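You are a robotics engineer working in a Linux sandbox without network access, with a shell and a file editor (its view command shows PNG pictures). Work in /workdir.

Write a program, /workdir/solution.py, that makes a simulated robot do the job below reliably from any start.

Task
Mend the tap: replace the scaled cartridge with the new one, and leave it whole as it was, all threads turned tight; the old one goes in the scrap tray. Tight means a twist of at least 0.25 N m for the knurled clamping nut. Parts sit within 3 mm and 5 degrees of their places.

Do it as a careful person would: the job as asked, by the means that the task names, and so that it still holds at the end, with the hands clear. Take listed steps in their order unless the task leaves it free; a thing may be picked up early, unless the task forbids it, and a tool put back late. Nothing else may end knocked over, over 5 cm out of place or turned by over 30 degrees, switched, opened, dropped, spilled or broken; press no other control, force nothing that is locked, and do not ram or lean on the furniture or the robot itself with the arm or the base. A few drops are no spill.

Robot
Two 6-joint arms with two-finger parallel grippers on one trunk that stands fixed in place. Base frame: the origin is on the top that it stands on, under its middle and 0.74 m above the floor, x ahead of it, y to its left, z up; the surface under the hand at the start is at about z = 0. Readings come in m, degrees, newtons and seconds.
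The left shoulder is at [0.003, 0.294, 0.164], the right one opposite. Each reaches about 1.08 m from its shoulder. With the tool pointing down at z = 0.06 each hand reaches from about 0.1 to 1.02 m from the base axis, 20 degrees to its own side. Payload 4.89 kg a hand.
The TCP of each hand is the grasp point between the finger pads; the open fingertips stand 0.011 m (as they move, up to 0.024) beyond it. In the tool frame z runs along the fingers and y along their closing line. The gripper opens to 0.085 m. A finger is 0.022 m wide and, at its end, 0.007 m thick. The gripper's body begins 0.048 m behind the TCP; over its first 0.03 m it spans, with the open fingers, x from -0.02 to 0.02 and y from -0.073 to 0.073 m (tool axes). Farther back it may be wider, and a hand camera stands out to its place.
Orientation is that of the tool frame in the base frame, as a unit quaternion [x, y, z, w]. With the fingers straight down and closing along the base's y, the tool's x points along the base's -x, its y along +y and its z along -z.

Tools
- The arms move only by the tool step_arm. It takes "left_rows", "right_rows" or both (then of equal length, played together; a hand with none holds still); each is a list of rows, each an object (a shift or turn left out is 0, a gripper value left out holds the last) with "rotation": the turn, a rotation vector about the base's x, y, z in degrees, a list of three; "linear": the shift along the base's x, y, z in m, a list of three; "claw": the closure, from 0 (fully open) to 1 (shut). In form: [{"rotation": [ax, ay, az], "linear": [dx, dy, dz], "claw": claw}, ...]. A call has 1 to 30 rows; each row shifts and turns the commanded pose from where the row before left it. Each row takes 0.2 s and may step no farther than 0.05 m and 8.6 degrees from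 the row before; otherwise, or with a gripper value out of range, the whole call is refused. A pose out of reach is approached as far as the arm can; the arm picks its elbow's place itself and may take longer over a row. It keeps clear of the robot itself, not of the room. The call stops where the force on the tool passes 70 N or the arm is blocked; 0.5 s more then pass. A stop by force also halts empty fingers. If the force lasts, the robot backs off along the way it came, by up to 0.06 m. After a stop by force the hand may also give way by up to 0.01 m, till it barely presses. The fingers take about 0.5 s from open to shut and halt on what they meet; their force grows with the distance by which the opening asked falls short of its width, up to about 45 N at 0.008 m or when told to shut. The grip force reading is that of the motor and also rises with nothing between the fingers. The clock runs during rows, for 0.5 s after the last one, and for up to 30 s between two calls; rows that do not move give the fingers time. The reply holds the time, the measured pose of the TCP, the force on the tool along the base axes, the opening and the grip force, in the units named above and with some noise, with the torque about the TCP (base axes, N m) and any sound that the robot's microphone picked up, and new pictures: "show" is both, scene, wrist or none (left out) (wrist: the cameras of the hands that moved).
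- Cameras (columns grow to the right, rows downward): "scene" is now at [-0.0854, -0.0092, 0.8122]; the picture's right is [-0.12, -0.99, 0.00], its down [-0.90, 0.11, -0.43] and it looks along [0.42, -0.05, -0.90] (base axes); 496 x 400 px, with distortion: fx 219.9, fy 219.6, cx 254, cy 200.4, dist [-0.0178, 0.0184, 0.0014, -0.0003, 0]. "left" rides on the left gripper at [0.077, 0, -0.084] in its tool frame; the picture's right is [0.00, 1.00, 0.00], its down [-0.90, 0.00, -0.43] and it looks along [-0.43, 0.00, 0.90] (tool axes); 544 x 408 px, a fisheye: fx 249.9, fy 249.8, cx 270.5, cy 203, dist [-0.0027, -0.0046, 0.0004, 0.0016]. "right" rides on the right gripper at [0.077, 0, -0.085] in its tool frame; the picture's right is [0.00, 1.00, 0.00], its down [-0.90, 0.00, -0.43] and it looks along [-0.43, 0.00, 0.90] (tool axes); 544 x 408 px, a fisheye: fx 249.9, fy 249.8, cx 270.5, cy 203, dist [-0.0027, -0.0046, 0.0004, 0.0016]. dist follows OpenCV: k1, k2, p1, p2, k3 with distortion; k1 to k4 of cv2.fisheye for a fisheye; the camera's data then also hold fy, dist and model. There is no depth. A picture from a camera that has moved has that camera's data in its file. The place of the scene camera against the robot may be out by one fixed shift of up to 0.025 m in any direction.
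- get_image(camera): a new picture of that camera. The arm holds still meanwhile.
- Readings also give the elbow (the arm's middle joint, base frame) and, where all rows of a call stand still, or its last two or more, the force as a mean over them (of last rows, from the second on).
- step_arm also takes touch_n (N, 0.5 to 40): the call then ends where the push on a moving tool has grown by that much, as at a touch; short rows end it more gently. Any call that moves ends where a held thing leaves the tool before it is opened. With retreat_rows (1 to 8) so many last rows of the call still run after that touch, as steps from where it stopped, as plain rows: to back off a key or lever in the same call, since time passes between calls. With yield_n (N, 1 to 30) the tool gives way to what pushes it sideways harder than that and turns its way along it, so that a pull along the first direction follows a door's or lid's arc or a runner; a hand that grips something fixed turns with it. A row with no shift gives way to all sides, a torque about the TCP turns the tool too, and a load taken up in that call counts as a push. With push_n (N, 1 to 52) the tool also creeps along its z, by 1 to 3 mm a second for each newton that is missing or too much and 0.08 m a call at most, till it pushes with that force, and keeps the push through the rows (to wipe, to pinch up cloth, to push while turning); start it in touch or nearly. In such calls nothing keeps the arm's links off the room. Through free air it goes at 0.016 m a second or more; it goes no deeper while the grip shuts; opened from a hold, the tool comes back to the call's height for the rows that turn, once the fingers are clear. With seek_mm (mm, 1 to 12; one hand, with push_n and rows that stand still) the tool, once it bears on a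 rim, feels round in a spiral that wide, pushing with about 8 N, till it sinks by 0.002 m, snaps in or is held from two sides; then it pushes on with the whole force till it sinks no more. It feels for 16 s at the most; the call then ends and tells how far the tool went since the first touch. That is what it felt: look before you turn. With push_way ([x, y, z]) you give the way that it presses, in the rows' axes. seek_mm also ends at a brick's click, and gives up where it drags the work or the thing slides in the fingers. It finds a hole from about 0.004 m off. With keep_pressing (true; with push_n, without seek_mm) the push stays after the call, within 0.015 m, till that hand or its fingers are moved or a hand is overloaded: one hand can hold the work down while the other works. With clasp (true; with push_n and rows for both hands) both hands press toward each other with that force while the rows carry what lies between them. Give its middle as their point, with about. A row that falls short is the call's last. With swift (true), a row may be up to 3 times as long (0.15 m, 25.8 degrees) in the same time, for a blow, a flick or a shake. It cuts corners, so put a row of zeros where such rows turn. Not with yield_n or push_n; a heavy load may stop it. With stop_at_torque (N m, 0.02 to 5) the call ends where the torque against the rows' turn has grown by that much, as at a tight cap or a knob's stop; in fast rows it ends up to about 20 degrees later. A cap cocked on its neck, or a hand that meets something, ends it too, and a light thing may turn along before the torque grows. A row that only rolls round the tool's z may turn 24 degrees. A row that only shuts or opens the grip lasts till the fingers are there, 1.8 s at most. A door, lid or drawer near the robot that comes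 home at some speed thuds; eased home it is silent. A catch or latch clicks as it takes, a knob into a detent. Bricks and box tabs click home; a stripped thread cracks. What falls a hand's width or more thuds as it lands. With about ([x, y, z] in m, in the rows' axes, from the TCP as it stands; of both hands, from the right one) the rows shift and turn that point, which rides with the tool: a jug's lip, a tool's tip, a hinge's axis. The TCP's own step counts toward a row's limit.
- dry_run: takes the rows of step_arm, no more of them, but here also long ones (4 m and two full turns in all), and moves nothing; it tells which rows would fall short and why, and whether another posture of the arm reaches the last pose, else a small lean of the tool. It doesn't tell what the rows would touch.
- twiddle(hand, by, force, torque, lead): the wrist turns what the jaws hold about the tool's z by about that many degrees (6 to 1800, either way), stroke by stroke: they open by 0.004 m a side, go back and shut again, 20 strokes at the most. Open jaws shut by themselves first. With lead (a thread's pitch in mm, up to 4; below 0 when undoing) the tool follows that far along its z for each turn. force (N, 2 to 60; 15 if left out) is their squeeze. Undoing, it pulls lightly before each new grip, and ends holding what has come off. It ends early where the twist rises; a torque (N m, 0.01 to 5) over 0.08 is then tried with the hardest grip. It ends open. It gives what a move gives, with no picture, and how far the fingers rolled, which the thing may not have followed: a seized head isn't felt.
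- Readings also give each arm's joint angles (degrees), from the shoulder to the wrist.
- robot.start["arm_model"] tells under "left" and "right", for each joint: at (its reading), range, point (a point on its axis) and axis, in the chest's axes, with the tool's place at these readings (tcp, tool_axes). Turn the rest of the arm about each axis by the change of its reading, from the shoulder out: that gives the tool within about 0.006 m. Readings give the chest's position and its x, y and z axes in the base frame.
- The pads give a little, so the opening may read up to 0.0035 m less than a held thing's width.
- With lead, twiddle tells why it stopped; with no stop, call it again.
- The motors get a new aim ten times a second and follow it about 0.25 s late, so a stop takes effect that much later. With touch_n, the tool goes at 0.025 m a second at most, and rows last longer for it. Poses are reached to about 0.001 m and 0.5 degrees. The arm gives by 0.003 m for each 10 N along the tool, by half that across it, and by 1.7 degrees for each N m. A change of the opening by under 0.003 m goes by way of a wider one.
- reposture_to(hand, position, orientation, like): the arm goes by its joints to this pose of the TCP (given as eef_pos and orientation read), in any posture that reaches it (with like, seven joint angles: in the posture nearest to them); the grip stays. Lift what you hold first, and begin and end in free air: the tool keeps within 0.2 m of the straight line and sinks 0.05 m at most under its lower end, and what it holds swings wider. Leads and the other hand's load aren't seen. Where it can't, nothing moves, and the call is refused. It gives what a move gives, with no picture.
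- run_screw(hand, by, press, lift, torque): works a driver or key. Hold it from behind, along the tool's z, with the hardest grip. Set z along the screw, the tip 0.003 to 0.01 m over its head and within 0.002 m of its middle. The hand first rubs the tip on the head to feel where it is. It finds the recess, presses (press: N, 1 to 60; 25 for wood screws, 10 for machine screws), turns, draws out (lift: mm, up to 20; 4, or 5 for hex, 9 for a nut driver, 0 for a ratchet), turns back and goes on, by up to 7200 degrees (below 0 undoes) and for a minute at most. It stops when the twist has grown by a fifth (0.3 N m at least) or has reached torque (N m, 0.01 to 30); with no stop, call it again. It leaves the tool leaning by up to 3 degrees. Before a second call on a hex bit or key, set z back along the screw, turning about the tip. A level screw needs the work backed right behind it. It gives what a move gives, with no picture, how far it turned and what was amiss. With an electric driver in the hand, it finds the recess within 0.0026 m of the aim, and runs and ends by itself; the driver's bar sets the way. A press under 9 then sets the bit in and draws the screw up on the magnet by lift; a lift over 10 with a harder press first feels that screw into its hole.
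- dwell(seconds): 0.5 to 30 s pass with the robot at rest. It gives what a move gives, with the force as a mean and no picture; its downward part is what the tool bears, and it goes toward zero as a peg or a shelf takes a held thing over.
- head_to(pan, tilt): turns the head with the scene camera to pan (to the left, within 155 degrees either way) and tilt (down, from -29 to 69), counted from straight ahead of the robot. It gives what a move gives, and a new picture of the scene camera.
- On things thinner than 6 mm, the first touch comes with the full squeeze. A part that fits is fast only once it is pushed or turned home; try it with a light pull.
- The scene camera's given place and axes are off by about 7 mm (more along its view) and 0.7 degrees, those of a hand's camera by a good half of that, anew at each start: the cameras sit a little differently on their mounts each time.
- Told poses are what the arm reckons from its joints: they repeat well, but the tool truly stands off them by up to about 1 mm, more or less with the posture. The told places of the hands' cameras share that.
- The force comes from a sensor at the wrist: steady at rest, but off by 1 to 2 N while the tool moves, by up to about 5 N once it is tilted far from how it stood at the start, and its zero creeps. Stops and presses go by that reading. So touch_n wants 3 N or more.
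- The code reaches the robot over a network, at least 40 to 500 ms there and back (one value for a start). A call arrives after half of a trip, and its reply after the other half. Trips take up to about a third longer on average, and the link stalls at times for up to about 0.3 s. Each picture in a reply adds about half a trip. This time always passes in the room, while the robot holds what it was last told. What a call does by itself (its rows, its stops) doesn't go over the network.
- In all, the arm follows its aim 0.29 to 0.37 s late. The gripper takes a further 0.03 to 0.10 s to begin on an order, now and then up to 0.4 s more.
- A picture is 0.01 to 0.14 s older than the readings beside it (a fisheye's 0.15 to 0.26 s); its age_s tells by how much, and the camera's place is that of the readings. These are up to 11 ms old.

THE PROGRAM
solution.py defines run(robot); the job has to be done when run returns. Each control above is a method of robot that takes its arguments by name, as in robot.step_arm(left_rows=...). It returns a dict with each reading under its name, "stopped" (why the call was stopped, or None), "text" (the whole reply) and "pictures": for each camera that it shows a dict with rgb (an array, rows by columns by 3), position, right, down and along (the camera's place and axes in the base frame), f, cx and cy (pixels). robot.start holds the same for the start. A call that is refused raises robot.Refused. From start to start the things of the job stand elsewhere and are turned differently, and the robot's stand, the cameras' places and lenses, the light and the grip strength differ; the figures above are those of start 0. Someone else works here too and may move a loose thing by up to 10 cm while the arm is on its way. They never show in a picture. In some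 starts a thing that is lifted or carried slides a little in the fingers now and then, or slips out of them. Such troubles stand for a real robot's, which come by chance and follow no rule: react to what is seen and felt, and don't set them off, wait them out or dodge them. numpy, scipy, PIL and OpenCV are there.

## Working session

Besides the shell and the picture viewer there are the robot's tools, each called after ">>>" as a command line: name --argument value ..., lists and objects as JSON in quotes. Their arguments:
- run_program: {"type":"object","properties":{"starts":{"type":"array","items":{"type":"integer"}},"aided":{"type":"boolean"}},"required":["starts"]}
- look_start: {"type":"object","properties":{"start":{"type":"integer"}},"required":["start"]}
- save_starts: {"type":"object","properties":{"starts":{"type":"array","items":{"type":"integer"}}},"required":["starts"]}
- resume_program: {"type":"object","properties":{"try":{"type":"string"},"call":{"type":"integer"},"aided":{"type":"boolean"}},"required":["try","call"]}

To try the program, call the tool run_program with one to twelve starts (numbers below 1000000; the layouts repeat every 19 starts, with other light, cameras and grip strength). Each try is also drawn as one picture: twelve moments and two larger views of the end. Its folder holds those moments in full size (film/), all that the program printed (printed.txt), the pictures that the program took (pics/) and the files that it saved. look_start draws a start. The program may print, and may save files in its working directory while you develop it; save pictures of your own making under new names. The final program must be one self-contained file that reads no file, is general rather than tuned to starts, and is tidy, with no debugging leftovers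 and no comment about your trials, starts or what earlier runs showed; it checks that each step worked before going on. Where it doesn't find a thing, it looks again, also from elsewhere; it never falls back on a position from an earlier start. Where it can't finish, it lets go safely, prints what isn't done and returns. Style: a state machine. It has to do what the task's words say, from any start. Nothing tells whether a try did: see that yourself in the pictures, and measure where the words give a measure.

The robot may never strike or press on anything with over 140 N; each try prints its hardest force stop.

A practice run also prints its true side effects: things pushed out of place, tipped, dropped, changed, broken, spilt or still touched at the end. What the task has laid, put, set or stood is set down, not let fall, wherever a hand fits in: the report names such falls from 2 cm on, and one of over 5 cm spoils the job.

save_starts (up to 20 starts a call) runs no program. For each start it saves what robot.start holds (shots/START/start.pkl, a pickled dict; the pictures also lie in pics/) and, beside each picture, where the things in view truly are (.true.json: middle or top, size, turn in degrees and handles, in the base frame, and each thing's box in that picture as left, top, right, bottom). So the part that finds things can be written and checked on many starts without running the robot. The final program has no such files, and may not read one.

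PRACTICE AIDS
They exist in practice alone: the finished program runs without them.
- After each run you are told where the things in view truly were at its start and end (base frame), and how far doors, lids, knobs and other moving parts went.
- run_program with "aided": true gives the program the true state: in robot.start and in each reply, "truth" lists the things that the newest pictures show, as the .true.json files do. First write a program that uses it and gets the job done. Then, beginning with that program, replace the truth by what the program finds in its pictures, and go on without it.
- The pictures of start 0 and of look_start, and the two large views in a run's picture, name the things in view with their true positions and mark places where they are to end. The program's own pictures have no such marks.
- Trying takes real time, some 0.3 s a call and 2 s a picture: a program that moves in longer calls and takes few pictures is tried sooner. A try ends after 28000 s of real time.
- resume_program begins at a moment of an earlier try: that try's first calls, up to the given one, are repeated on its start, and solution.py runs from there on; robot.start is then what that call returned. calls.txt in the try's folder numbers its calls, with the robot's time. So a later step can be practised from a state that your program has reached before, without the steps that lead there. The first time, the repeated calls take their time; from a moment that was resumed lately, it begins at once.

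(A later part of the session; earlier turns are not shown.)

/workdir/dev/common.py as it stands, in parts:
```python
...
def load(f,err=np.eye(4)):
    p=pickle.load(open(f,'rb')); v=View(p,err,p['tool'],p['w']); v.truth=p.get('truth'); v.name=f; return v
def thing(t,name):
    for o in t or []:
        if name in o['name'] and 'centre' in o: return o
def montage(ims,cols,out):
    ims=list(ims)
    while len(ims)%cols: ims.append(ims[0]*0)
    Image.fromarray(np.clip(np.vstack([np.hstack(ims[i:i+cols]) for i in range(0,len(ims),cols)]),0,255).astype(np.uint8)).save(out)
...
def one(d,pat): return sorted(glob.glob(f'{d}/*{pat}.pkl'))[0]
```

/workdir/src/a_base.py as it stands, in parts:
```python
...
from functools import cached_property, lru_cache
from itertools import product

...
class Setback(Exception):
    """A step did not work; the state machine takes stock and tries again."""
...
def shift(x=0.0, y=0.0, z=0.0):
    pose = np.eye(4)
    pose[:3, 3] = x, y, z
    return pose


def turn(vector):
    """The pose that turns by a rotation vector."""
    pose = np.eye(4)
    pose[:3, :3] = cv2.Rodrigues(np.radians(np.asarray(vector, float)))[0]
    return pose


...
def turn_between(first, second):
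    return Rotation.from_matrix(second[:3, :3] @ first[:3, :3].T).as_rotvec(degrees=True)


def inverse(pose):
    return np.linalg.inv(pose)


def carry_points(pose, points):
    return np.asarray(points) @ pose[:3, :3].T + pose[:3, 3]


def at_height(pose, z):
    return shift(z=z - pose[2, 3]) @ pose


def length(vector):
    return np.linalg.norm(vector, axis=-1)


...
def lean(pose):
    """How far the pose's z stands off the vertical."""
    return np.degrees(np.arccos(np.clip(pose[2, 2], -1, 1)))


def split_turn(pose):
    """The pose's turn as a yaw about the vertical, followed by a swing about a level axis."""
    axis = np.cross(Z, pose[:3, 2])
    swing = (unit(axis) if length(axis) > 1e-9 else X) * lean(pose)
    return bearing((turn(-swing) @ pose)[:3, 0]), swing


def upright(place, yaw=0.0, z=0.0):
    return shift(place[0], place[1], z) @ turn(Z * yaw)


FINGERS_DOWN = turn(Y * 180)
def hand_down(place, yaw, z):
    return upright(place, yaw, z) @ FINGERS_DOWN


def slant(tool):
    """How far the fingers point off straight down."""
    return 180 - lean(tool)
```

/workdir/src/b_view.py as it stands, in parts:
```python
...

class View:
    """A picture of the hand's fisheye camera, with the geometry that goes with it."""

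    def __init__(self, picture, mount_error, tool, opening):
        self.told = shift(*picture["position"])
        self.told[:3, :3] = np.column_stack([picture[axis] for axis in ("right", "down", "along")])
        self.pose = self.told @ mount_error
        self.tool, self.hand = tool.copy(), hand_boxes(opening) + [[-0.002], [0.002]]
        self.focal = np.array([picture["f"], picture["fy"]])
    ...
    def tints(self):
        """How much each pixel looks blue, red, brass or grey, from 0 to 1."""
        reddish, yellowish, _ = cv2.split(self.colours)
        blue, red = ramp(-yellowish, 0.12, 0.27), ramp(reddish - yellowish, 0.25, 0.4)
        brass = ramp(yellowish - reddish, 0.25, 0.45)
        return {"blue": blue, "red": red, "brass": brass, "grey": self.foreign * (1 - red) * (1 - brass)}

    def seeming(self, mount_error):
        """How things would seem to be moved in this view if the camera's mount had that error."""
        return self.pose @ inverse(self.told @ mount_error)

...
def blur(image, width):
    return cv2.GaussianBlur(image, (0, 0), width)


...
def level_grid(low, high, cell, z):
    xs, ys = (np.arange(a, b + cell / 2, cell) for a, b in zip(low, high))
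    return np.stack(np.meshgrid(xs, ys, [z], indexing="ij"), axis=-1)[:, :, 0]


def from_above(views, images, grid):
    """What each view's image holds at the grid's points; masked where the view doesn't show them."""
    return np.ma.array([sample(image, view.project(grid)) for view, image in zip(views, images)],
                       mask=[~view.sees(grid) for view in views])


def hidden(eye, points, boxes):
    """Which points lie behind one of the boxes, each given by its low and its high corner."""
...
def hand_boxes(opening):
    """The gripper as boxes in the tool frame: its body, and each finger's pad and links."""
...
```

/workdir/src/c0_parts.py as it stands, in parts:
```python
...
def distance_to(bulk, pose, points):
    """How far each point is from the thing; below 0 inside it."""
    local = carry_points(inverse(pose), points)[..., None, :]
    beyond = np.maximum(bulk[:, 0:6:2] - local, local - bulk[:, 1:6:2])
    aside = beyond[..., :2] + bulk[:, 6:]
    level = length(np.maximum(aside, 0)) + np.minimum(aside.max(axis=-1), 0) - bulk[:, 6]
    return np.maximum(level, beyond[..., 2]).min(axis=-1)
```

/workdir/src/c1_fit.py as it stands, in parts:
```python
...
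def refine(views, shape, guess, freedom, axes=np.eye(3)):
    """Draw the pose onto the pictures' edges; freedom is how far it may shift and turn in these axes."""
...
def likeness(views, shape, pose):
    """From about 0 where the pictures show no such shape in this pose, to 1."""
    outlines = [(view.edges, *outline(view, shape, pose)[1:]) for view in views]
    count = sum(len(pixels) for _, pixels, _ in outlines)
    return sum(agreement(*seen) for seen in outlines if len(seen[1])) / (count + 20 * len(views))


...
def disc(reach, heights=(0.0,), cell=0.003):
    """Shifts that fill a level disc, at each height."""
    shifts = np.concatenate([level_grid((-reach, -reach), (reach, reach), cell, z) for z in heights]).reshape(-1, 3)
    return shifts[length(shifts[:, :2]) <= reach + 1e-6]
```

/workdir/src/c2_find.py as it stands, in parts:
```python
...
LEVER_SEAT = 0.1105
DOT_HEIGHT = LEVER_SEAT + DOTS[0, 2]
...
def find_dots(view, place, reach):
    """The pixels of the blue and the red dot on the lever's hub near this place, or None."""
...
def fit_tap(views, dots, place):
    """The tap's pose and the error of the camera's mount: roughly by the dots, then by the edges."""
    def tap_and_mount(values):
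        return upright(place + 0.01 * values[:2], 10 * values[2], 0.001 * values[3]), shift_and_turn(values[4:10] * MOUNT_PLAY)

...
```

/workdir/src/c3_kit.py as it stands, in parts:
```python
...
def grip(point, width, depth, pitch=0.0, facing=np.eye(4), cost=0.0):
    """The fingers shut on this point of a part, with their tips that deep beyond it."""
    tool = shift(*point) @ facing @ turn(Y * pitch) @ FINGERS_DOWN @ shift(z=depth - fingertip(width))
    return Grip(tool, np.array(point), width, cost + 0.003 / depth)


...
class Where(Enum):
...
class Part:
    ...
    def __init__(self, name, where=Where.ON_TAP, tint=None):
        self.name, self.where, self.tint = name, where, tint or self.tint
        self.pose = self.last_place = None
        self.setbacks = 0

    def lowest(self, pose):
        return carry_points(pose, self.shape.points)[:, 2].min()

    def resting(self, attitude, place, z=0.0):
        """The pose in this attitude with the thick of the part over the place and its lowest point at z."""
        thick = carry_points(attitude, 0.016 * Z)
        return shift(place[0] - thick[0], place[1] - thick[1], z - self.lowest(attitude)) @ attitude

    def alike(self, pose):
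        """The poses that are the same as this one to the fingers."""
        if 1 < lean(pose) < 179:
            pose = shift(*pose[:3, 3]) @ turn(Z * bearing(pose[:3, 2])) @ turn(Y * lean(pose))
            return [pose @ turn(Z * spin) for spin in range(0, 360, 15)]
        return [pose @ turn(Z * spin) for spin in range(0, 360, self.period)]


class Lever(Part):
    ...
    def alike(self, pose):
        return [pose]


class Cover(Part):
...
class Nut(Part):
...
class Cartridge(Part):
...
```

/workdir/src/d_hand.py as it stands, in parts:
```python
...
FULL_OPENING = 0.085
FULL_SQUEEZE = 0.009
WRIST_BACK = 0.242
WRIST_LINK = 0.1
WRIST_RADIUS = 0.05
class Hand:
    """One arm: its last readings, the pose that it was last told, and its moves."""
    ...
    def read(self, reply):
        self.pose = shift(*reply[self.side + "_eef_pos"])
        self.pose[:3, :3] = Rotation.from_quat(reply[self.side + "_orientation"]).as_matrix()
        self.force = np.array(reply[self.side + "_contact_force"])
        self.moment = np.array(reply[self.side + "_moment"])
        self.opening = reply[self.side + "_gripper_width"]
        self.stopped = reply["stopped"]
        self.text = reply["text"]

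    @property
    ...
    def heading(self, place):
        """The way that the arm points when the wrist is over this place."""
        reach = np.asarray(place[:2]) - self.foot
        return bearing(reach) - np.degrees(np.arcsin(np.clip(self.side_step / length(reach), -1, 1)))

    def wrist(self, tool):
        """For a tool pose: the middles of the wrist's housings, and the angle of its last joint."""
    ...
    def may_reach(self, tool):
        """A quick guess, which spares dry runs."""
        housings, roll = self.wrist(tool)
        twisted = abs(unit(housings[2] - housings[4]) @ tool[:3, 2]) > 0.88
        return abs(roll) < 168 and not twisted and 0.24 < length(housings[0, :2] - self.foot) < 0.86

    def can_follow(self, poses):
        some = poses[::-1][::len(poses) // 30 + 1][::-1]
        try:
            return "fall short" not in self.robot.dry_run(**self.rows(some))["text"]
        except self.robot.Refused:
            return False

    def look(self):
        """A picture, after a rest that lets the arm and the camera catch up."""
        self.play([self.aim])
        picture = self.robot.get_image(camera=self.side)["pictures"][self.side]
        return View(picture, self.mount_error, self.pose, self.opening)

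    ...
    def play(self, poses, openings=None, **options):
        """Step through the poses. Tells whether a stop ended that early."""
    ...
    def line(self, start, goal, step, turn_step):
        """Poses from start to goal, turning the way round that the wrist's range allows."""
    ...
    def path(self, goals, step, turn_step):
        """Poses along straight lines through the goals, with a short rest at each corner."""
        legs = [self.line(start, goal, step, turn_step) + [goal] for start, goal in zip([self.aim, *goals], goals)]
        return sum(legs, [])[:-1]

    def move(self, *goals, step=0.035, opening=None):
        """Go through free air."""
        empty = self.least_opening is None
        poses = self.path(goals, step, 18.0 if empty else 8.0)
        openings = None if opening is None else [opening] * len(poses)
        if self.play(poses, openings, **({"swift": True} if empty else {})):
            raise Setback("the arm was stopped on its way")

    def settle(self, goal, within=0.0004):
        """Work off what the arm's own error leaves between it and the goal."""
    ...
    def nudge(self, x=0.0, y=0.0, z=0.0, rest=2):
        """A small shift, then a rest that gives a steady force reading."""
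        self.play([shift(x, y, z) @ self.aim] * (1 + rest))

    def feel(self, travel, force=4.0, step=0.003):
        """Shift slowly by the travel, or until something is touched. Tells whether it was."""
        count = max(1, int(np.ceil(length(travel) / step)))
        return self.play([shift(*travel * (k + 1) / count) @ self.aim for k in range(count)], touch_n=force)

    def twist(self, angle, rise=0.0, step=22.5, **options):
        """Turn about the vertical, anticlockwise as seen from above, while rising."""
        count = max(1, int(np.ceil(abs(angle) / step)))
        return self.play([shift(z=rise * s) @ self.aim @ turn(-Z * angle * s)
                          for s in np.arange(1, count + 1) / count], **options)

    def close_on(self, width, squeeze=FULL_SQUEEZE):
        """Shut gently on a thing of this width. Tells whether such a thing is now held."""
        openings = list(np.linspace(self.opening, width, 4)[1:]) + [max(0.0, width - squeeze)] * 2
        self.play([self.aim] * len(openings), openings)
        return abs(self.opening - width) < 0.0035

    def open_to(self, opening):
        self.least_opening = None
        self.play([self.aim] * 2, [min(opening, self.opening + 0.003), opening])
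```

```bash
cd /workdir && cat > src/e_room.py <<'E'


# ---------------------------------------------------------------- the table and what stands on it

LEAFLET_HEIGHT = 0.27
LEAFLET_SLOPE = 0.3


def largest_patch(mask):
    labels, count = ndimage.label(mask)
    return labels == 1 + np.argmax(np.bincount(labels.ravel(), minlength=2)[1:])


class Room:
    """Maps of the table from above, and the poses of the tap, the tray and the parts."""

    LOW, HIGH, CELL = np.array([-0.2, -0.85]), np.array([0.9, 0.55]), 0.005

    def __init__(self, parts):
        self.parts = parts
        self.tap = self.tray = None
        self.bare = np.zeros(self.grid(0).shape[:2], bool)
        self.open_table = np.zeros(self.bare.shape)

    def grid(self, z):
        return level_grid(self.LOW, self.HIGH, self.CELL, z)

    def depth_in(self, mask):
        return ndimage.distance_transform_edt(mask) * self.CELL

    def read_map(self, values, points):
        cells = np.moveaxis((points[..., :2] - self.LOW) / self.CELL, -1, 0)
        return ndimage.map_coordinates(values, cells, order=1, mode="nearest")

    def things(self, without):
        things = [(TAP_BULK, self.tap), (TRAY_BULK, self.tray)]
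        things += [(part.bulk, part.pose) for part in self.parts if part is not without]
        return [(bulk, pose) for bulk, pose in things if pose is not None]

    def screens(self, without, margin=0.0):
        return [(pose, np.stack([bulk[:, 0:6:2] - margin, bulk[:, 1:6:2] + margin], axis=1))
                for bulk, pose in self.things(without)]

    def screen(self, views, without, margin=0.0):
        """Have the views leave out what is hidden by the things that are known."""
        for view in views:
            view.screens = self.screens(without, margin)

    def chart(self, views):
        """Map how far each place is from the table's edge and from big things, such as the leaflet."""
        grid = self.grid(0)
        low = from_above(views, [view.foreign for view in views], grid).min(axis=0).filled(1) < 0.5
        if self.tray is not None:
            low |= distance_to(TRAY_BULK, self.tray, grid) < 0.015
        low = largest_patch(ndimage.binary_opening(low))
        big = self.depth_in(self.depth_in(~low) < 0.04) <= 0.04
        self.open_table = self.depth_in(~big) - self.depth_in(big)

    def note_bare(self, views):
        foreign = from_above(views, [view.foreign for view in views], self.grid(0.005)).min(axis=0)
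        self.bare = np.where(np.ma.getmaskarray(foreign), self.bare, foreign.data < 0.8)

    def find_tray(self, views):
        """Lay the tray's outline over what is red. Tells whether it fits anywhere."""
        grid = self.grid(TRAY_RIM)
        for view in views:
            view.screens = []
        red = from_above(views, [view.tints["red"] for view in views], grid).mean(axis=0)
        votes = np.float32((2 * red - 1).filled(0))
        near = level_grid((-0.12, -0.12), (0.12, 0.12), self.CELL, 0.002)
        best, pose = 0.0, None
        for yaw in range(0, 180, 6):
            apart = distance_to(TRAY_BULK[:1], turn(Z * yaw), near)
            inside, around = (cv2.filter2D(votes, -1, np.float32(mask / mask.sum()))
                              for mask in (apart < 0, (apart > 0.005) & (apart < 0.025)))
            match = np.maximum(inside, 0) * np.maximum(-around, 0)
            if match.max() > best:
                best, pose = match.max(), upright(grid.reshape(-1, 3)[match.argmax()], yaw)
        if best > 0.25:
            self.tray = pose
        return best > 0.25

    def in_tray(self, part):
        local = carry_points(inverse(self.tray) @ part.pose, part.shape.points)
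        return np.all(np.abs(local[:, :2]) < TRAY_BULK[0, [1, 3]]) and local[:, 2].min() < TRAY_FLOOR + 0.005

    def blots(self, views, part, z=0.02):
        """Places where the views agree on a thing of the part's colour that is not known yet, the clearest first."""
        grid = self.grid(z)
        self.screen(views, part, 0.005)
        foreign = from_above(views, [blur(view.foreign, 1.5) for view in views], grid).min(axis=0)
        tint = from_above(views, [view.tints[part.tint] for view in views], grid).mean(axis=0)
        strength = blur(np.sqrt((foreign * tint).filled(0)) * (self.open_table > 0), 0.011 / self.CELL)
        peaks = (strength == ndimage.maximum_filter(strength, 9)) & (strength > 0.2)
        return list(grid[peaks][np.argsort(-strength[peaks])][:, :2])

    def clearance(self, points, without):
        """How far each point is from everything but the table. Big things may lean back as the leaflet does."""
        aside = np.maximum(*(self.read_map(self.open_table, points - slope * points[..., 2:] * X)
                             for slope in (0, LEAFLET_SLOPE)))
        gaps = [distance_to(bulk, pose, points) for bulk, pose in self.things(without)]
        return np.min(gaps + [np.maximum(aside, points[..., 2] - LEAFLET_HEIGHT)], axis=0)

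    def misfit(self, part, pose):
        """By how much the part would float, or sink into something, in this pose."""
        points = carry_points(pose, part.shape.points[::3])
        gaps = [distance_to(bulk, where, points).min() for bulk, where in self.things(part)]
        return abs(min(gaps + [points[:, 2].min()]))

    def top_of_tap(self, without):
        return max(pose[2, 3] + bulk[:, 5].max() for bulk, pose in self.things(without)
                   if length(pose[:2, 3] - self.tap[:2, 3]) < 0.03)

    def free_spots(self, part, space, foot):
        """Bare places near the tap with that much space round them, or with as much as there is."""
        grid = self.grid(0.003)
        spaces = np.min([self.clearance(grid, part), self.clearance(self.grid(0.05), part),
                         self.depth_in(ndimage.binary_closing(self.bare)), length(grid[..., :2] - foot) - 0.22], axis=0)
        merit = np.where(spaces > 0.04, np.minimum(spaces, space) - 0.1 * length(grid - self.tap[:3, 3]), -1)
        spots = []
        while merit.max() > -1 and len(spots) < 6:
            spots.append(grid.reshape(-1, 3)[merit.argmax()] * (1, 1, 0))
            merit[length(grid - spots[-1]) < 0.06] = -1
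        return spots

    def tray_spots(self):
        return [carry_points(self.tray, (along, 0, TRAY_FLOOR)) for along in (0, 0.035, -0.035)]

    def recognise(self, views, part, place, on_tap=False):
        """The part's pose near the place, however it lies, or None."""
        self.screen(views, part)
        level = [turn(Z * yaw) @ turn(X * flip) for flip in part.flips for yaw in range(0, part.period - 5, 10)]
        if on_tap:
            seeds = [part.resting(attitude, place, 0.09) for attitude in level + part.attitudes]
            found = fits(views, part.shape, seeds, disc(0.021, np.arange(-0.033, 0.04, 0.006)), ANY_WAY, 16)
        else:
            floors = [0.0] + [bulk[0, 5] for bulk, pose in ((TAP_BULK, self.tap), (TRAY_BULK, self.tray))
                              if distance_to(bulk[:1], pose, np.append(place, 0)) < 0.015]
            seeds = [part.resting(attitude, place, floor) for attitude in level for floor in floors]
            found = fits(views, part.shape, seeds, disc(0.03), ON_THE_LEVEL)
            seeds = [part.resting(attitude, place) for attitude in part.attitudes]
            found += [one for one in fits(views, part.shape, seeds, disc(0.03, floors), ANY_WAY) if 10 < lean(one[1]) < 170
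                      or lean(one[1]) > 90 and len(part.flips) == 1]

        def merit(one):
            askew = 1 < lean(one[1]) < 179
            return one[0] - 0.04 * askew - 15 * max(0.0, self.misfit(part, one[1]) - 0.003)

        best = max(found, key=merit)
        return best[1] if merit(best) > 0.23 else None
E
cat > src/f_pilot.py <<'E'


# ---------------------------------------------------------------- moving about the table

FINGER_PLAY = 0.016
HOVER = 0.05


@lru_cache(maxsize=None)
def hand_points(opening):
    """Points all over the gripper and its camera, in the tool frame."""
    steps = np.array(list(product(np.linspace(0, 1, 5), repeat=3)))
    steps = steps[(np.abs(steps - 0.5) == 0.5).any(axis=1)]
    camera = np.array([(0.038, -0.016, -0.13), (0.104, 0.016, -0.08)])
    return np.concatenate([low + steps * (high - low) for low, high in (*hand_boxes(opening), camera)])


def hand_lowest(tool, width):
    """The height of the hand's lowest point as it opens from or shuts on this width."""
    return tool[2, 3] + min((hand_points(opening) @ tool[2, :3]).min() for opening in (width, width + FINGER_PLAY))


class Pilot:
    """Takes the hand, and the part that it holds, about the room without touching anything."""

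    def __init__(self, hand, room):
        self.hand, self.room = hand, room
        self.load = self.grip = self.held = None

    def gap(self, tool, opening, without=None):
        """How far the hand and the wrist would be from the things in the room."""
        housings = self.hand.wrist(tool)[0]
        points = carry_points(tool, hand_points(round(opening, 3)))
        return min(self.room.clearance(points, without).min(),
                   min(self.room.clearance(housings, without).min(), housings[:, 2].min()) - WRIST_RADIUS)

    def way_gap(self, tool, opening):
        """Like gap, but for a hand on its way: its load and the table count too."""
        gaps = [self.gap(tool, opening, self.load), hand_lowest(tool, round(opening, 3))]
        if self.load:
            points = carry_points(tool @ self.held, self.load.shape.points[::7])
            gaps += [self.room.clearance(points, self.load).min(), points[:, 2].min()]
        return min(gaps)

    def route(self, goal, opening, then=()):
        """Corners of the lowest clear way to the goal, from where the arm can go on to then; or None."""
        hand = self.hand
        middle = hand_down((0.33, -0.12), hand.heading((0.33, -0.12)), 0.0)
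        for detour, z in product(([], [middle]), (0.0, 0.07, 0.11, 0.15, 0.19, 0.24, 0.3, 0.38)):
            corners = [at_height(pose, max(z, pose[2, 3])) for pose in (hand.aim, *detour, goal)]
            across = [pose for leg in zip(corners, corners[1:]) for pose in hand.line(*leg, 0.015, 10)]
            down = hand.line(corners[-1], goal, 0.02, 10)
            if (all(self.way_gap(pose, max(opening, hand.opening)) > 0.012 for pose in across)
                    and all(self.way_gap(pose, opening) > 0.001 for pose in down)):
                corners = [pose for before, pose in zip([hand.aim] + corners, corners + [goal])
                           if not np.allclose(before, pose)] or [goal]
                if hand.can_follow(hand.path(corners + list(then), 0.05, 25)):
                    return corners
        return None

    def travel(self, goal, opening=FULL_OPENING, then=()):
        """Go to the goal if there is a way. Tells whether there was."""
        corners = self.route(goal, self.grip.width if self.load else opening, then)
        if corners and self.load:
            self.hand.move(*corners, step=0.025)
        elif corners:
            self.hand.move(*corners, opening=opening)
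        return bool(corners)

    def look_from(self, poses):
        return [self.hand.look() for pose in poses if self.hand.may_reach(pose) and self.travel(pose)]

    def look_around(self, place, z, part, twist=0.0):
        """Views of a place from three sides, as near and as slanting as the room allows."""
        hand, target, views = self.hand, np.append(place, z), []
        sides = np.array([-120, 0, 120]) * (1 if hand.wrist(hand.aim)[1] < 0 else -1)
        for side in sides + twist:
            for (back, rise), aside in product(((0.05, 0.09), (0.0, 0.1), (0.07, 0.17), (-0.03, 0.17), (0.08, 0.3)),
                                               (0, 30, -30)):
                yaw = hand.heading(place) + side + aside
                pose = hand_down(place, yaw, z + rise) @ shift(x=back)
                eye = carry_points(pose, CAMERA_PLACE)
                blocked = any(hidden(*carry_points(inverse(where), [eye, target]), boxes)
                              for where, boxes in self.room.screens(part)) and z < 0.05
                if not blocked and self.way_gap(pose, FULL_OPENING) > 0.015 and (seen := self.look_from([pose])):
                    views += seen
                    break
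        return views

    def can_hold(self, tool, width, part, margin):
        """Whether the hand fits round the part there, and on its way in or out."""
        back = tool @ shift(z=-HOVER)
        return (self.hand.may_reach(tool) and self.hand.may_reach(back)
                and all(self.gap(pose, opening, part) > margin for pose, opening
                        in ((tool, width + FINGER_PLAY), (tool, width), (back, width + FINGER_PLAY))))

    def rests(self, part, tool, width):
        """The rests, with their costs, that a hand at this pose in the part's frame can leave it in."""
        rests = []
        for cost, attitude in part.rests:
            laid = part.resting(attitude, (0, 0)) @ tool
            if slant(laid) < 86 and hand_lowest(laid, width) > 0.0005:
                rests.append((cost + (slant(laid) / 45) ** 2, cost >= part.PASSING_REST, attitude))
        return sorted(rests, key=lambda rest: rest[0])

    def holds(self, part):
        """Ways to take the part, as its pose and a grip: work grips first, then those that best stand it up."""
        poses, roll, ways = part.alike(part.pose), self.hand.wrist(self.hand.aim)[1], []
        for held in part.work_grips + part.grips:
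            local = carry_points(inverse(held.tool), part.shape.points)[:, None]
            low, high = np.moveaxis(hand_boxes(held.width + 0.005), 1, 0)
            rests = self.rests(part, held.tool, held.width)
            if not rests or np.all((local > low) & (local < high), axis=2).any():
                continue
            for pose in poses:
                tool = pose @ held.tool
                if slant(tool) < 76 and hand_lowest(tool, held.width) > 0.001:
                    cost = held.cost + rests[0][0] + (slant(tool) / 45) ** 2 + abs(self.hand.wrist(tool)[1] - roll) / 1000
                    ways.append((cost - 10 * part.fit_for_work(pose, held), pose, held))
        ways = [(cost + more, margin, pose, held) for cost, pose, held in ways
                for more, margin in ((0, 0.012), (0.7, 0.005), (2, 0.0008))]
        for _, margin, pose, held in sorted(ways, key=lambda way: way[0]):
            if self.can_hold(pose @ held.tool, held.width, part, margin):
                yield pose, held

    def placings(self, spots=None):
        """Poses in which the load can be let go, the best first."""
        part, hand, tool = self.load, self.hand, inverse(self.held)
        roll = hand.wrist(hand.aim)[1]
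        for cost, passing, attitude in self.rests(part, tool, self.grip.width):
            for spot in spots or self.room.free_spots(part, 0.16 if cost > 0.5 else 0.09, hand.foot):
                poses = [part.resting(turn(Z * yaw) @ attitude, spot, spot[2]) for yaw in range(0, 360, 15)]
                for pose in sorted(poses, key=lambda pose: abs(hand.wrist(pose @ tool)[1] - 0.7 * roll)):
                    opposite = shift(*spot) @ turn(Z * 180) @ shift(*-spot) @ pose @ tool
                    beside = self.room.clearance(carry_points(pose, part.shape.points[::7]) + 0.02 * Z, part).min()
                    if (beside > (0.008 if spots else 0.035) and self.can_hold(pose @ tool, self.grip.width, part, 0.008)
                            and (not passing or any(self.can_hold(opposite @ turn(Z * half), self.grip.width, part, 0.015)
                                                    for half in (0, 180)))):
                        yield pose

    def take_up(self, part, pose, held):
        """Note how the part sits in the fingers, which have centred it and squared it between them."""
        off = inverse(self.hand.pose) @ pose @ held.tool
        self.load, self.grip = part, held
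        self.held = shift(off[0, 3], 0, off[2, 3]) @ turn(Y * turn_between(np.eye(4), off)[1]) @ inverse(held.tool)
        self.hand.least_opening = min(held.width, self.hand.opening) - 0.004

    def let_go(self):
        """Open the fingers and draw them back."""
        self.load = None
        self.hand.open_to(self.grip.width + FINGER_PLAY)
        self.hand.move(self.hand.aim @ shift(z=-HOVER - slant(self.hand.aim) / 2500), step=0.012)

    def check_hold(self):
        """See how the load sits in the fingers now. Tells whether it has done no more than slide down."""
        view, shape = self.hand.look(), self.load.shape
        self.room.screen([view], self.load)
        tool, before = self.hand.pose, self.hand.pose @ self.held
        slides = np.outer(np.arange(-0.016, 0.0081, 0.001), Z)
        score, slid = fits([view], shape, [before], slides, (0, 0, 0.004, 0, 0, 0))[0]
        pivot = shift(*carry_points(before, self.grip.point))
        seeds = [pivot @ turn(tool[:3, 1] * angle) @ inverse(pivot) @ before for angle in range(-60, 61, 6)]
        shifts = disc(0.014, cell=0.002)[:, :2] @ tool[:3, ::2].T
        other_score, swung = fits([view], shape, seeds, shifts, (0.003, 0, 0.003, 0, 8, 0), 4, tool[:3, :3])[0]
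        moved = length(turn_between(slid, swung)) > 6 or length(swung[:3, 3] - slid[:3, 3]) > 0.005
        askew = moved and other_score > max(0.28, score + 0.1)
        if askew or abs(slid[2, 3] - before[2, 3]) > 0.0015 and score > 0.2:
            self.held = inverse(tool) @ (swung if askew else slid)
        return not askew
E
cat > src/g_job.py <<'E'


# ---------------------------------------------------------------- the job

THREAD_PITCH = 0.0015
THREAD_LENGTH = 0.005
STROKE_END = 145
TIGHT = 0.5
MOST_SETBACKS = 10
MOST_STATES = 300
SURVEYS = [[((0.33, -0.38), 0), ((0.28, -0.15), 0), ((0.28, 0.12), 0), ((0.26, -0.02), 150), ((0.32, -0.27), 150)],
           [((0.5, -0.42), 100), ((0.45, -0.15), -60), ((0.38, 0.25), 60), ((0.22, 0.12), 140), ((0.24, -0.18), 90)]]


class Job:
    """The state machine. Each state is a method that does one step and gives the next state."""

    def __init__(self, robot):
        self.hand, self.idle_hand = Hand(robot, "right"), Hand(robot, "left")
        self.lever, self.cover, self.nut = Lever("lever"), Cover("cover"), Nut("clamping nut")
        self.old, self.new = Cartridge("scaled cartridge"), Cartridge("new cartridge", Where.LOOSE, "blue")
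        self.parts = [self.old, self.new, self.nut, self.cover, self.lever]
        self.room = Room(self.parts)
        self.pilot = Pilot(self.hand, self.room)
        self.part = self.lever
        self.just_seen = None
        self.views = []
        self.surveys = 0

    def run(self):
        state = self.make_room
        for _ in range(MOST_STATES):
            try:
                state = state()
            except (Setback, self.hand.robot.Refused) as trouble:
                print(f"Setback with the {self.part.name} ({state.__name__}): {trouble}")
                self.part.setbacks += 1
                state = self.recover if self.part.setbacks < MOST_SETBACKS else None
            if state is None:
                break
        self.finish()

    # ------------------------------------------------------------ taking stock

    def make_room(self):
        idle, hand = self.idle_hand, self.hand
        idle.move(at_height(idle.aim, 0.5), hand_down((0.45, 0.5), 0, 0.58))
        hand.move(at_height(hand.aim, max(hand.height, 0.34)), opening=FULL_OPENING)
        return self.find_tap

    def survey(self):
        """Views of the whole table, from other places than the last time."""
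        self.surveys += 1
        views = self.pilot.look_from(hand_down(place, yaw, 0.34) for place, yaw in SURVEYS[1 - self.surveys % 2])
        if not views:
            raise Setback("no view of the table could be reached")
        return views

    def find_tap(self):
        """Find the lever's two dots, and measure the tap and the camera's mount by them."""
        room, hand = self.room, self.hand
        self.views += self.survey()
        room.find_tray(self.views)
        room.chart(self.views)
        for place in room.blots(self.views, self.lever, DOT_HEIGHT)[:4]:
            views = self.pilot.look_from(hand_down(place + (0, aside), 0, 0.24) for aside in (-0.07, 0.07))
            if all(find_dots(view, place, 0.05) is None for view in views):
                continue
            views += self.pilot.look_from([shift(*place + (0.03, 0), 0.21) @ turn(Y * 25) @ FINGERS_DOWN] + [
                hand_down(place, hand.heading(place) + yaw, 0.185) for yaw in (-135, -45, 45, 135)])
            dotted = [(view, dots) for view in views if (dots := find_dots(view, place, 0.05)) is not None]
            if len(dotted) < 5:
                continue
            tap, mount_error = fit_tap(*zip(*dotted), place)
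            seat = tap @ shift(z=LEVER_SEAT)
            if np.mean([likeness([view], LEVER_SHAPE, view.seeming(mount_error) @ seat) for view in views]) > 0.2:
                room.tap, hand.mount_error = tap, mount_error
                self.views += views
                return self.find_tray
        raise Setback("the tap was not found")

    def find_tray(self):
        for view in self.views:
            view.pose = view.told @ self.hand.mount_error
        if not self.room.find_tray(self.views):
            self.views += self.survey()
            raise Setback("the scrap tray was not found")
        self.room.chart(self.views)
        self.room.note_bare(self.views)
        for part in (self.old, self.nut, self.cover, self.lever):
            part.pose = self.seat(part)
        self.new.last_place = next(iter(self.room.blots(self.views, self.new)), None)
        return self.choose

    def seat(self, part):
        return self.room.tap @ shift(z=part.seat)

    def due(self):
        """The part that goes to its place next, once all that covers it is off the tap."""
        left = [part for part in self.parts if part.where is not Where.DONE and (part, part.where) != (self.old, Where.LOST)]
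        free = all(part.where is not Where.ON_TAP and not self.in_the_way(part) for part in left[1:])
        return left[0] if left and free and left[0].where is not Where.LOST else None

    def in_the_way(self, part):
        if part.where is not Where.LOOSE or part.pose is None:
            return False
        points = carry_points(inverse(self.room.tap) @ part.pose, part.shape.points)
        return np.any((length(points[:, :2]) < 0.06) & (points[:, 2] > 0.075))

    def choose(self):
        """First know where everything is, then clear the tap from the top down, then build it up."""
        astray = [part for part in self.parts if part.where is Where.LOOSE and part.pose is None]
        on_tap = [part for part in self.parts[::-1] if part.where is Where.ON_TAP]
        part = next(iter(astray + list(filter(self.in_the_way, self.parts)) + on_tap), self.due())
        if part is None:
            return self.look_over
        self.part = part
        return self.pick if part.where is Where.ON_TAP or part is self.just_seen else self.find

    def find(self):
        """Look for a loose part: where it last was, then all over the table, then on top of the tap."""
        part, room = self.part, self.room
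        part.pose = None
        for views, place, on_tap in self.leads(part):
            part.pose = room.recognise(views, part, place, on_tap) if views else None
            if part.pose is not None:
                part.last_place, self.just_seen, self.views = carry_points(part.pose, 0.016 * Z)[:2], part, views
                room.note_bare(views)
                if part is self.old and part.set_down and room.find_tray(views) and room.in_tray(part):
                    part.where = Where.DONE
                return self.choose
        part.searches += 1
        if part.searches >= 3:
            part.where = Where.LOST
        raise Setback("it was not found")

    def leads(self, part):
        """Views to seek the part in, each with the place in them and whether that is on top of the tap."""
        twist = (0, 40, -40)[part.setbacks % 3]
        if part.last_place is not None and (views := self.pilot.look_around(part.last_place, 0.025, part, twist)):
            near = [(length(place - part.last_place), place) for place in self.room.blots(views, part)]
            for apart, place in sorted(near, key=lambda one: one[0])[:3]:
                if apart < 0.2:
                    yield views if apart < 0.03 else self.pilot.look_around(place, 0.025, part, twist), place, False
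        views = self.survey()
        self.room.find_tray(views)
        for place in self.room.blots(views, part)[:4]:
            yield self.pilot.look_around(place, 0.025, part, twist), place, False
        axis = self.room.tap[:2, 3]
        yield self.pilot.look_around(axis, 0.11, part, twist), axis, True

    def look_over(self):
        """At the end, see that the scaled cartridge is still in the tray."""
        if self.old.where is not Where.DONE or self.just_seen is self.old:
            return None
        self.old.where = Where.LOOSE
        return self.choose

    # ------------------------------------------------------------ taking and setting down

    def pick(self):
        part, hand, pilot = self.part, self.hand, self.pilot
        views = self.views if self.just_seen is part else []
        self.just_seen = None
        for pose, held in islice(pilot.holds(part), 40):
            tool = pose @ held.tool
            if pilot.travel(tool @ shift(z=-HOVER), max(0.05, held.width + FINGER_PLAY), then=[tool]):
                break
        else:
            raise Setback("the hand cannot get at it")
        view = hand.look()
        self.room.screen(views + [view], part)
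        score, now = fits([view], part.shape, [pose], disc(0.021), ON_THE_LEVEL)[0]
        if part.where is Where.LOOSE:
            if score < 0.15 or length(now[:3, 3] - pose[:3, 3]) > 0.005:
                raise Setback("it is no longer where it was seen")
            if lean(pose) < 1:
                pose = refine(views + [view], part.shape, pose, (0.002, 0.002, 0, 0, 0, 0))
        hand.move(pose @ held.tool @ shift(z=-HOVER), opening=held.width + FINGER_PLAY)
        hand.feel(hand.aim[:3, 2] * HOVER, force=6.0, step=0.005)
        if length(hand.pose[:3, 3] - (pose @ held.tool)[:3, 3]) > 0.004:
            raise Setback("the fingers met something on their way in")
        if not hand.close_on(held.width):
            hand.open_to(held.width + FINGER_PLAY)
            raise Setback("the fingers did not shut on it")
        pilot.take_up(part, pose, held)
        part.ready, part.set_down = part.fit_for_work(pose, held) and part.where is Where.LOOSE, False
        return self.unscrew if part is self.nut and part.where is Where.ON_TAP else self.lift

    def lift(self):
        """Draw the part straight up, clear of the tap if it is on it."""
        part, hand = self.part, self.hand
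        pose = hand.pose @ self.pilot.held
        over_tap = length(pose[:2, 3] - self.room.tap[:2, 3]) < 0.04
        rise = max(0.005, self.room.top_of_tap(part) + 0.018 - part.lowest(pose)) if over_tap else 0.025
        if hand.feel(Z * min(rise, 0.01), force=35.0, step=0.005):
            self.pilot.let_go()
            raise Setback("it does not come up")
        part.where, part.pose = Where.LOOSE, None
        hand.move(shift(z=max(0.0, rise - 0.01)) @ hand.aim, step=0.01)
        if part is self.old:
            return self.scrap
        return self.fit if part.ready and part is self.due() else self.set_aside

    def carry(self, spots=None):
        """Take the load to just above a place where it can be let go. Gives its pose there."""
        pilot = self.pilot
        for pose in islice(pilot.placings(spots), 30):
            tool = pose @ inverse(pilot.held)
            if pilot.travel(shift(z=0.04 if spots else 0.015) @ tool, then=[tool, tool @ shift(z=-HOVER - slant(tool) / 2500)]):
                return pose
        raise Setback("there is no place to set it down")

    def set_aside(self):
        for _ in range(3):
            pose = self.carry()
            if self.pilot.check_hold():
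                break
        return self.set_down(pose)

    def scrap(self):
        """Carry the scaled cartridge to the tray, and see that the tray is still there."""
        room = self.room
        pose, tray = self.carry(room.tray_spots()), room.tray
        if not room.find_tray([self.hand.look()]) and not room.find_tray(self.survey()):
            raise Setback("the scrap tray was not found")
        if length(room.tray[:2, 3] - tray[:2, 3]) > 0.015:
            raise Setback("the scrap tray is no longer where it was seen")
        if not self.pilot.check_hold():
            raise Setback("it has turned in the fingers")
        return self.set_down(pose)

    def set_down(self, pose):
        part, hand, pilot = self.part, self.hand, self.pilot

        def above():
            return part.lowest(hand.pose @ pilot.held) - part.lowest(pose)

        if not hand.feel(-Z * (above() - 0.005), step=0.004):
            hand.feel(-Z * 0.012, step=0.0015)
        if above() > 0.009:
            self.room.bare[length(self.room.grid(0)[..., :2] - pose[:2, 3]) < 0.03] = False
            raise Setback("something is in the way where it was to stand")
        part.last_place, part.set_down = carry_points(pose, 0.016 * Z)[:2], True
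        pilot.let_go()
        return self.choose

    # ------------------------------------------------------------ the work at the tap

    def proud(self):
        """How far the load stands above its seat."""
        return (self.hand.pose @ self.pilot.held)[2, 3] - self.seat(self.part)[2, 3]

    def line_up(self, height):
        """Bring the load over its seat, that far above it."""
        hand, pilot = self.hand, self.pilot
        wanted = STROKE_END if self.part is self.nut else 0
        tools = [shift(z=height) @ pose @ inverse(pilot.held) for pose in self.part.alike(self.seat(self.part))]
        tool = min(tools, key=lambda tool: abs(hand.wrist(tool)[1] - wanted))
        if not pilot.travel(tool, then=[shift(z=-height) @ tool]):
            raise Setback("there is no way to the tap")
        hand.settle(tool)

    def lower(self):
        """Feel the load down onto its seat, or the nut onto its thread. Tells whether it got there."""
        hand = self.hand
        goal = THREAD_LENGTH if self.part is self.nut else 0.0
        for force in (4, 6, 8, None, 8, 12):
            if force is None:
                hand.seek()
            else:
                hand.feel(-Z * (self.proud() - goal + 0.006), force, step=0.004 if force == 4 else 0.002)
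            if force == 6 and self.proud() > goal + 0.002 and not self.pilot.check_hold():
                return False
            if self.proud() < goal + 0.002:
                return True
        return False

    def fit(self):
        part, hand, pilot = self.part, self.hand, self.pilot
        height = self.room.top_of_tap(part) + 0.008 - self.seat(part)[2, 3]
        self.line_up(height)
        if not pilot.check_hold():
            raise Setback("it has turned in the fingers")
        home = self.lower()
        if not home and part is self.new and self.proud() < 0.009:
            # The lugs bear on the collar, so they lie across the notches.
            hand.move(shift(z=height) @ hand.aim, step=0.01)
            pilot.held = pilot.held @ turn(Z * 90)
            self.line_up(height)
            home = self.lower()
        if not home:
            raise Setback("it does not go home")
        return self.screw_on if part is self.nut else self.press_home

    def press_home(self):
        """Push the part home. The cover and the lever snap on, which a light pull bears out."""
        part, hand = self.part, self.hand
        part.fast = part is self.new
        for force in () if part.fast else (10, 22):
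            hand.bear(force)
            hand.bear(-2)
            part.fast = "pop" not in hand.heard and self.proud() < 0.002
            if part.fast:
                break
        hand.bear(6)
        hand.bear(0)
        part.where, part.pose = Where.ON_TAP, self.seat(part)
        self.pilot.let_go()
        return self.inspect

    def stroke(self, end, lift=0.0, **options):
        """Turn the nut till the wrist is at that angle, following the thread. Tells whether a stop came first."""
        angle = end - self.hand.wrist(self.hand.aim)[1]
        return self.hand.twist(angle, THREAD_PITCH * angle / 360 + lift, **options)

    def grip_anew(self, roll):
        """Let go of the nut on its thread, wind the wrist back to that angle and take hold again."""
        hand, held = self.hand, self.nut.work_grips[0]
        axis = self.room.tap[:2, 3]
        pose = upright(axis, hand.heading(axis) + roll, self.seat(self.nut)[2, 3] + THREAD_LENGTH / 2)
        self.pilot.load = None
        hand.open_to(held.width + FINGER_PLAY)
        hand.move(pose @ held.tool)
        if not hand.close_on(held.width):
            hand.open_to(held.width + FINGER_PLAY)
            raise Setback("the fingers did not shut on it")
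        self.pilot.take_up(self.nut, pose, held)

    def nut_is_free(self):
        """Try the nut with a light pull."""
        hand, height = self.hand, self.hand.height
        hand.nudge(z=height + 0.004 - hand.aim[2, 3])
        if hand.height - height > 0.0025 and hand.force[2] > -5:
            return True
        hand.nudge(z=-0.004, rest=0)
        return False

    def unscrew(self):
        for _ in range(10):
            self.stroke(STROKE_END, lift=0.0008)
            if self.nut_is_free():
                self.pilot.held = inverse(self.hand.pose) @ at_height(self.hand.pose @ self.pilot.held,
                                                                      self.seat(self.nut)[2, 3] + 2 * THREAD_LENGTH)
                return self.lift
            self.grip_anew(-STROKE_END)
        raise Setback("it does not come off its thread")

    def screw_on(self):
        """Start the nut on its thread."""
        hand = self.hand
        for force in (4, 7, 10):
            hand.bear(force)
            self.stroke(-STROKE_END, step=15, stop_at_torque=0.2)
            if not self.nut_is_free():
                self.nut.where, self.nut.pose = Where.ON_TAP, self.seat(self.nut)
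                return self.tighten
            hand.twist(STROKE_END - hand.wrist(hand.aim)[1])
            self.lower()
        raise Setback("it does not catch the thread")

    def tighten(self):
        """Run the nut down, then turn it on in small steps till the wrist feels that it is tight."""
        hand = self.hand
        for _ in range(9):
            self.grip_anew(STROKE_END)
            if not self.stroke(-STROKE_END + 15, step=15, stop_at_torque=0.2):
                continue
            for _ in range(20):
                hand.play([hand.aim @ turn(Z * 1.5)] * 3)
                if hand.moment[2] > TIGHT:
                    self.nut.fast = True
                    self.pilot.let_go()
                    return self.inspect
        raise Setback("it does not get tight")

    def inspect(self):
        """See whether the part sits where it belongs. If not, it has to come off again."""
        part, seat = self.part, self.seat(self.part)
        views = self.pilot.look_around(seat[:2, 3], 0.1, part)
        if not views:
            raise Setback("no view of the tap could be reached")
        self.room.screen(views, part)
        heights = np.outer(np.arange(0, 0.012, 0.001), Z)
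        score, pose = fits(views, part.shape, [seat], heights, (0.002, 0.002, 0.004, 1, 1, 10))[0]
        askew = part is self.lever and length(turn_between(seat, pose)) > 4.5
        fast, part.fast = part.fast, False
        if score < 0.15:
            part.where, part.pose, part.last_place = Where.LOOSE, None, None
            raise Setback("it is not on the tap")
        if length(pose[:3, 3] - seat[:3, 3]) > 0.0022 or askew:
            part.pose = at_height(seat, pose[2, 3])
            raise Setback("it does not sit right")
        if fast:
            part.where = Where.DONE
            print(f"The {part.name} {part.where.value}.")
        return self.choose

    # ------------------------------------------------------------ setbacks and the end

    def recover(self):
        """Get the hand clear and settle what is known of the part, so that the work can go on."""
        part, hand, pilot = self.part, self.hand, self.pilot
        self.just_seen, part.ready = None, False
        if self.lever.pose is None and self.lever.where is Where.ON_TAP:
            return self.find_tap if self.room.tap is None else self.find_tray
        if pilot.load and hand.least_opening is None:
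            pilot.load = None
            if part.where is Where.LOOSE:
                part.pose, part.last_place = None, None
            hand.open_to(pilot.grip.width + FINGER_PLAY)
        elif pilot.load and part.where is Where.LOOSE:
            return self.scrap if part is self.old and part.pose is None else self.lift
        elif pilot.load:
            pilot.let_go()
        if hand.height < 0.2:
            hand.move(hand.aim @ shift(z=-0.03), at_height(hand.aim @ shift(z=-0.03), 0.21), step=0.015)
        return self.choose

    def finish(self):
        """Put down what is still held, take the hand away and tell what is not done."""
        hand = self.hand
        for step in (lambda: hand.least_opening and hand.feel(-Z * hand.height),
                     lambda: self.pilot.load and self.pilot.let_go(),
                     lambda: hand.move(at_height(hand.aim, max(hand.height, 0.36)))):
            try:
                step()
            except (Setback, hand.robot.Refused) as trouble:
                print(f"While clearing the hand: {trouble}")
        left = [f"the {part.name} {part.where.value}" for part in self.parts if part.where is not Where.DONE]
        print("Not done: " + "; ".join(left) + "." if left else "The tap is mended.")


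def run(robot):
    Job(robot).run()
E
python3 - <<'E'
import re
def sub(f,a,b):
    s=open(f).read(); assert a in s,(f,a); open(f,'w').write(s.replace(a,b))
sub('src/a_base.py','import product','import islice, product')
sub('src/c3_kit.py','''        self.setbacks = 0
''','''        self.setbacks = self.searches = 0
        self.ready = self.set_down = self.fast = False

    def fit_for_work(self, pose, held):
        return lean(pose) < 0.1 and any(held is work_grip for work_grip in self.work_grips)
''')
sub('src/b_view.py','class View:','CAMERA_PLACE = (0.077, 0.0, -0.085)\n\n\nclass View:')
sub('src/c2_find.py','0.001 * values[3]','0.0005 * values[3]')
sub('src/d_hand.py','''        self.text = reply["text"]
''','''        self.text = reply["text"]
''')
sub('src/d_hand.py','''    def twist(''','''    def bear(self, force):
        """Press down with about this force on what is touched; below 0, pull."""
        self.nudge(z=self.height - force / STIFFNESS - self.aim[2, 3])

    def seek(self):
        """Feel round for the opening on whose rim the load bears."""
        self.play([self.aim] * 3, push_n=8, seek_mm=3)
        self.aim = self.pose.copy()

    def twist(''')
sub('src/d_hand.py','WRIST_BACK = 0.242','STIFFNESS = 3300\nWRIST_BACK = 0.242')
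sub('src/g_job.py','"pop" not in hand.heard','"pop" not in hand.text')
E
cat > dev/trace.py <<'E'


import pickle, contextlib, traceback, time, sys
np.set_printoptions(suppress=True, precision=1, linewidth=200)
_LOG=None; _N=[0]; _STATE=['']; _JOB=[None]
def log(*a): print(*a,file=_LOG,flush=True)
def mm(P): return None if P is None else f"{(P[:3,3]*1000).round(1)} y{split_turn(P)[0]:.1f} l{lean(P):.1f}"
def hs(h):
    t=[l for l in h.text.split('\n') if l.startswith('t:')][0][3:]
    ex=[l[:70] for l in h.text.split('\n') if not l.startswith(('left','right_','right j','chest','head','t:','truth'))]
    return f"t{t} p{(h.pose[:3,3]*1000).round(1)} r{h.wrist(h.pose)[1]:.0f} s{slant(h.pose):.0f} f{h.force} mz{h.moment[2]} w{h.opening*1000:.1f} {' '.join(ex)}"
def _look(self):
    self.play([self.aim]); d=self.robot.get_image(camera=self.side); p=d['pictures'][self.side]; _N[0]+=1
    pickle.dump(dict(p,tool=self.pose,w=self.opening,truth=d.get('truth'),mount=self.mount_error),open(f'{_N[0]:03d}_{_STATE[0]}.pkl','wb'))
    v=View(p,self.mount_error,self.pose,self.opening); v.truth=d.get('truth'); v.n=_N[0]; return v
Hand.look=_look
def _wrap(cls,name,show):
    f=getattr(cls,name)
    def g(self,*a,**k):
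        r=f(self,*a,**k); log('   ',name,show(self,r,a,k)); return r
    g.__name__=name; setattr(cls,name,g)
for _n in ('feel','bear','seek','close_on','twist','settle'): _wrap(Hand,_n,lambda s,r,a,k:f"{r} {hs(s)}")
_wrap(Job,'nut_is_free',lambda s,r,a,k:f"{r} {hs(s.hand)}")
_wrap(Job,'lower',lambda s,r,a,k:f"{r} proud {s.proud()*1000:.1f} at {mm(inverse(s.room.tap)@s.hand.pose@s.pilot.held)}")
_wrap(Job,'carry',lambda s,r,a,k:f"{mm(r)} {hs(s.hand)}")
_wrap(Pilot,'check_hold',lambda s,r,a,k:f"{r} pic{_N[0]} {(s.held[:3,3]*1000).round(1)} {_F[-2:]}")
_wrap(Pilot,'take_up',lambda s,r,a,k:f"{(s.held[:3,3]*1000).round(1)}")
_wrap(Room,'find_tray',lambda s,r,a,k:f"{r} {mm(s.tray)}")
_wrap(Room,'blots',lambda s,r,a,k:f"{[tuple(int(x*1000) for x in p) for p in r[:5]]}")
def _true(views,part):
    for v in views:
        for o in getattr(v,'truth',None) or []:
            if part.name in o['name'] and 'centre' in o: return o['centre'],o['yaw'],o['tilt']
_wrap(Room,'recognise',lambda s,r,a,k:f"pics{[v.n for v in a[0]]} {mm(r)} {_F[-2:]} true {_true(a[0],a[1])}")
_F=[]; _fits=fits
def fits(*a,**k):
    r=_fits(*a,**k); _F.append(f"{r[0][0]:.2f} {mm(r[0][1])}"); return r
def _state(name):
    f=getattr(Job,name)
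    def g(self):
        _JOB[0]=self; _STATE[0]=name+'_'+self.part.name.split()[0]
        if name!='choose': log(name.upper(),self.part.name,hs(self.hand),f'cpu{time.process_time():.0f}')
        n=len(_F)
        try: return f(self)
        except Exception as e: log('  !!',repr(e),hs(self.hand)); raise
        finally:
            if name in('inspect','pick'): log('    seen',f'pic{_N[0]}',_F[n:])
            if name=='find_tray': log('    tap',mm(self.room.tap)); pickle.dump((self.room.open_table,self.room.bare,self.room.tap,self.room.tray,self.hand.mount_error),open('room.pk','wb'))
    g.__name__=name; setattr(Job,name,g)
for _n in 'make_room find_tap find_tray choose find look_over pick lift set_aside scrap fit press_home unscrew screw_on tighten inspect recover finish'.split(): _state(_n)
_run=run
def run(robot):
    global _LOG
    _LOG=open('log.txt','w')
    try: _run(robot)
    except Exception: traceback.print_exc(file=_LOG); print('CRASH',traceback.format_exc()[-400:])
E
cat > dev/build.sh <<'E'
#!/bin/sh
# build.sh [extra dev files] : concatenates src (+ extras) into solution.py
cd /workdir && cat src/*.py "$@" > solution.py && python3 -c "
import time;t=time.time();exec(open('solution.py').read());print('ok',round(time.time()-t,1))"
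E
chmod +x dev/build.sh; dev/build.sh dev/trace.py
cd dev && cat > t11.py <<'E'
from common import *
ims=[]
for d in sorted(glob.glob('/workdir/runs/015_*')):
    vs=[load(f) for f in sorted(glob.glob(d+'/*survey.pkl'))]; L=Lever('l'); N=Cartridge('n',Where.LOOSE,'blue'); R=Room([L,N]); t0=time.time()
    ok=R.find_tray(vs); R.chart(vs); R.note_bare(vs)
    tr=lambda n:np.array([thing(v.truth,n) for v in vs if thing(v.truth,n)][0]['centre'][:2])
    print(d[-7:],ok,(R.tray[:2,3]-tr('tray')),[round(length(p-tr('cover')),3) for p in R.blots(vs,L,DOT_HEIGHT)[:5]],[round(length(p-tr('new')),3) for p in R.blots(vs,N)[:5]],round(time.time()-t0,1))
    ims.append(np.dstack([(R.open_table>0)*160,R.bare*160,R.bare*0])[::-1,::-1])
montage(ims,4,'/workdir/v1.png')
E
python3 t11.py | sed 's/np.float64//g'
```

```text
ok 1.4
_start1 True [ 0.    -0.002] [(0.622), (0.617), (0.626), (0.595), (0.599)] [(0.006), (0.605), (0.626)] 1.1
start10 True [-0.004 -0.009] [(0.619), (0.615), (0.624), (0.593), (0.597)] [(0.003), (0.419), (0.502)] 1.1
start12 True [ 0.001 -0.007] [(0.631), (0.635), (0.622), (0.626), (0.633)] [(0.005)] 1.1
start13 True [ 0.005 -0.003] [(0.624), (0.611), (0.615), (0.619), (0.606)] [(0.002)] 1.0
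start16 True [ 0.011 -0.013] [(0.515), (0.557), (0.554), (0.551), (0.548)] [(0.009)] 1.1
start17 True [0.001 0.002] [(0.633), (0.63), (0.644), (0.648), (0.637)] [(0.008)] 1.1
_start2 True [0. 0.] [(0.624), (0.622), (0.615), (0.619), (0.617)] [(0.003), (0.262), (0.232)] 1.1
_start3 True [ 0.    -0.007] [(0.615), (0.619), (0.606), (0.61), (0.602)] [(0.003)] 1.1
_start5 True [-0.001 -0.007] [(0.483), (0.569), (0.572), (0.576), (0.579)] [(0.003), (0.407), (0.419), (0.477)] 1.1
_start7 True [-0.001 -0.007] [(0.622), (0.617), (0.591), (0.595), (0.599)] [(0.002)] 1.1
_start8 True [ 0.002 -0.005] [(0.622), (0.608), (0.613), (0.617), (0.604)] [(0.003)] 1.1
_start9 True [ 0.001 -0.013] [(0.613), (0.608), (0.617), (0.586), (0.591)] [(0.001)] 1.1
```

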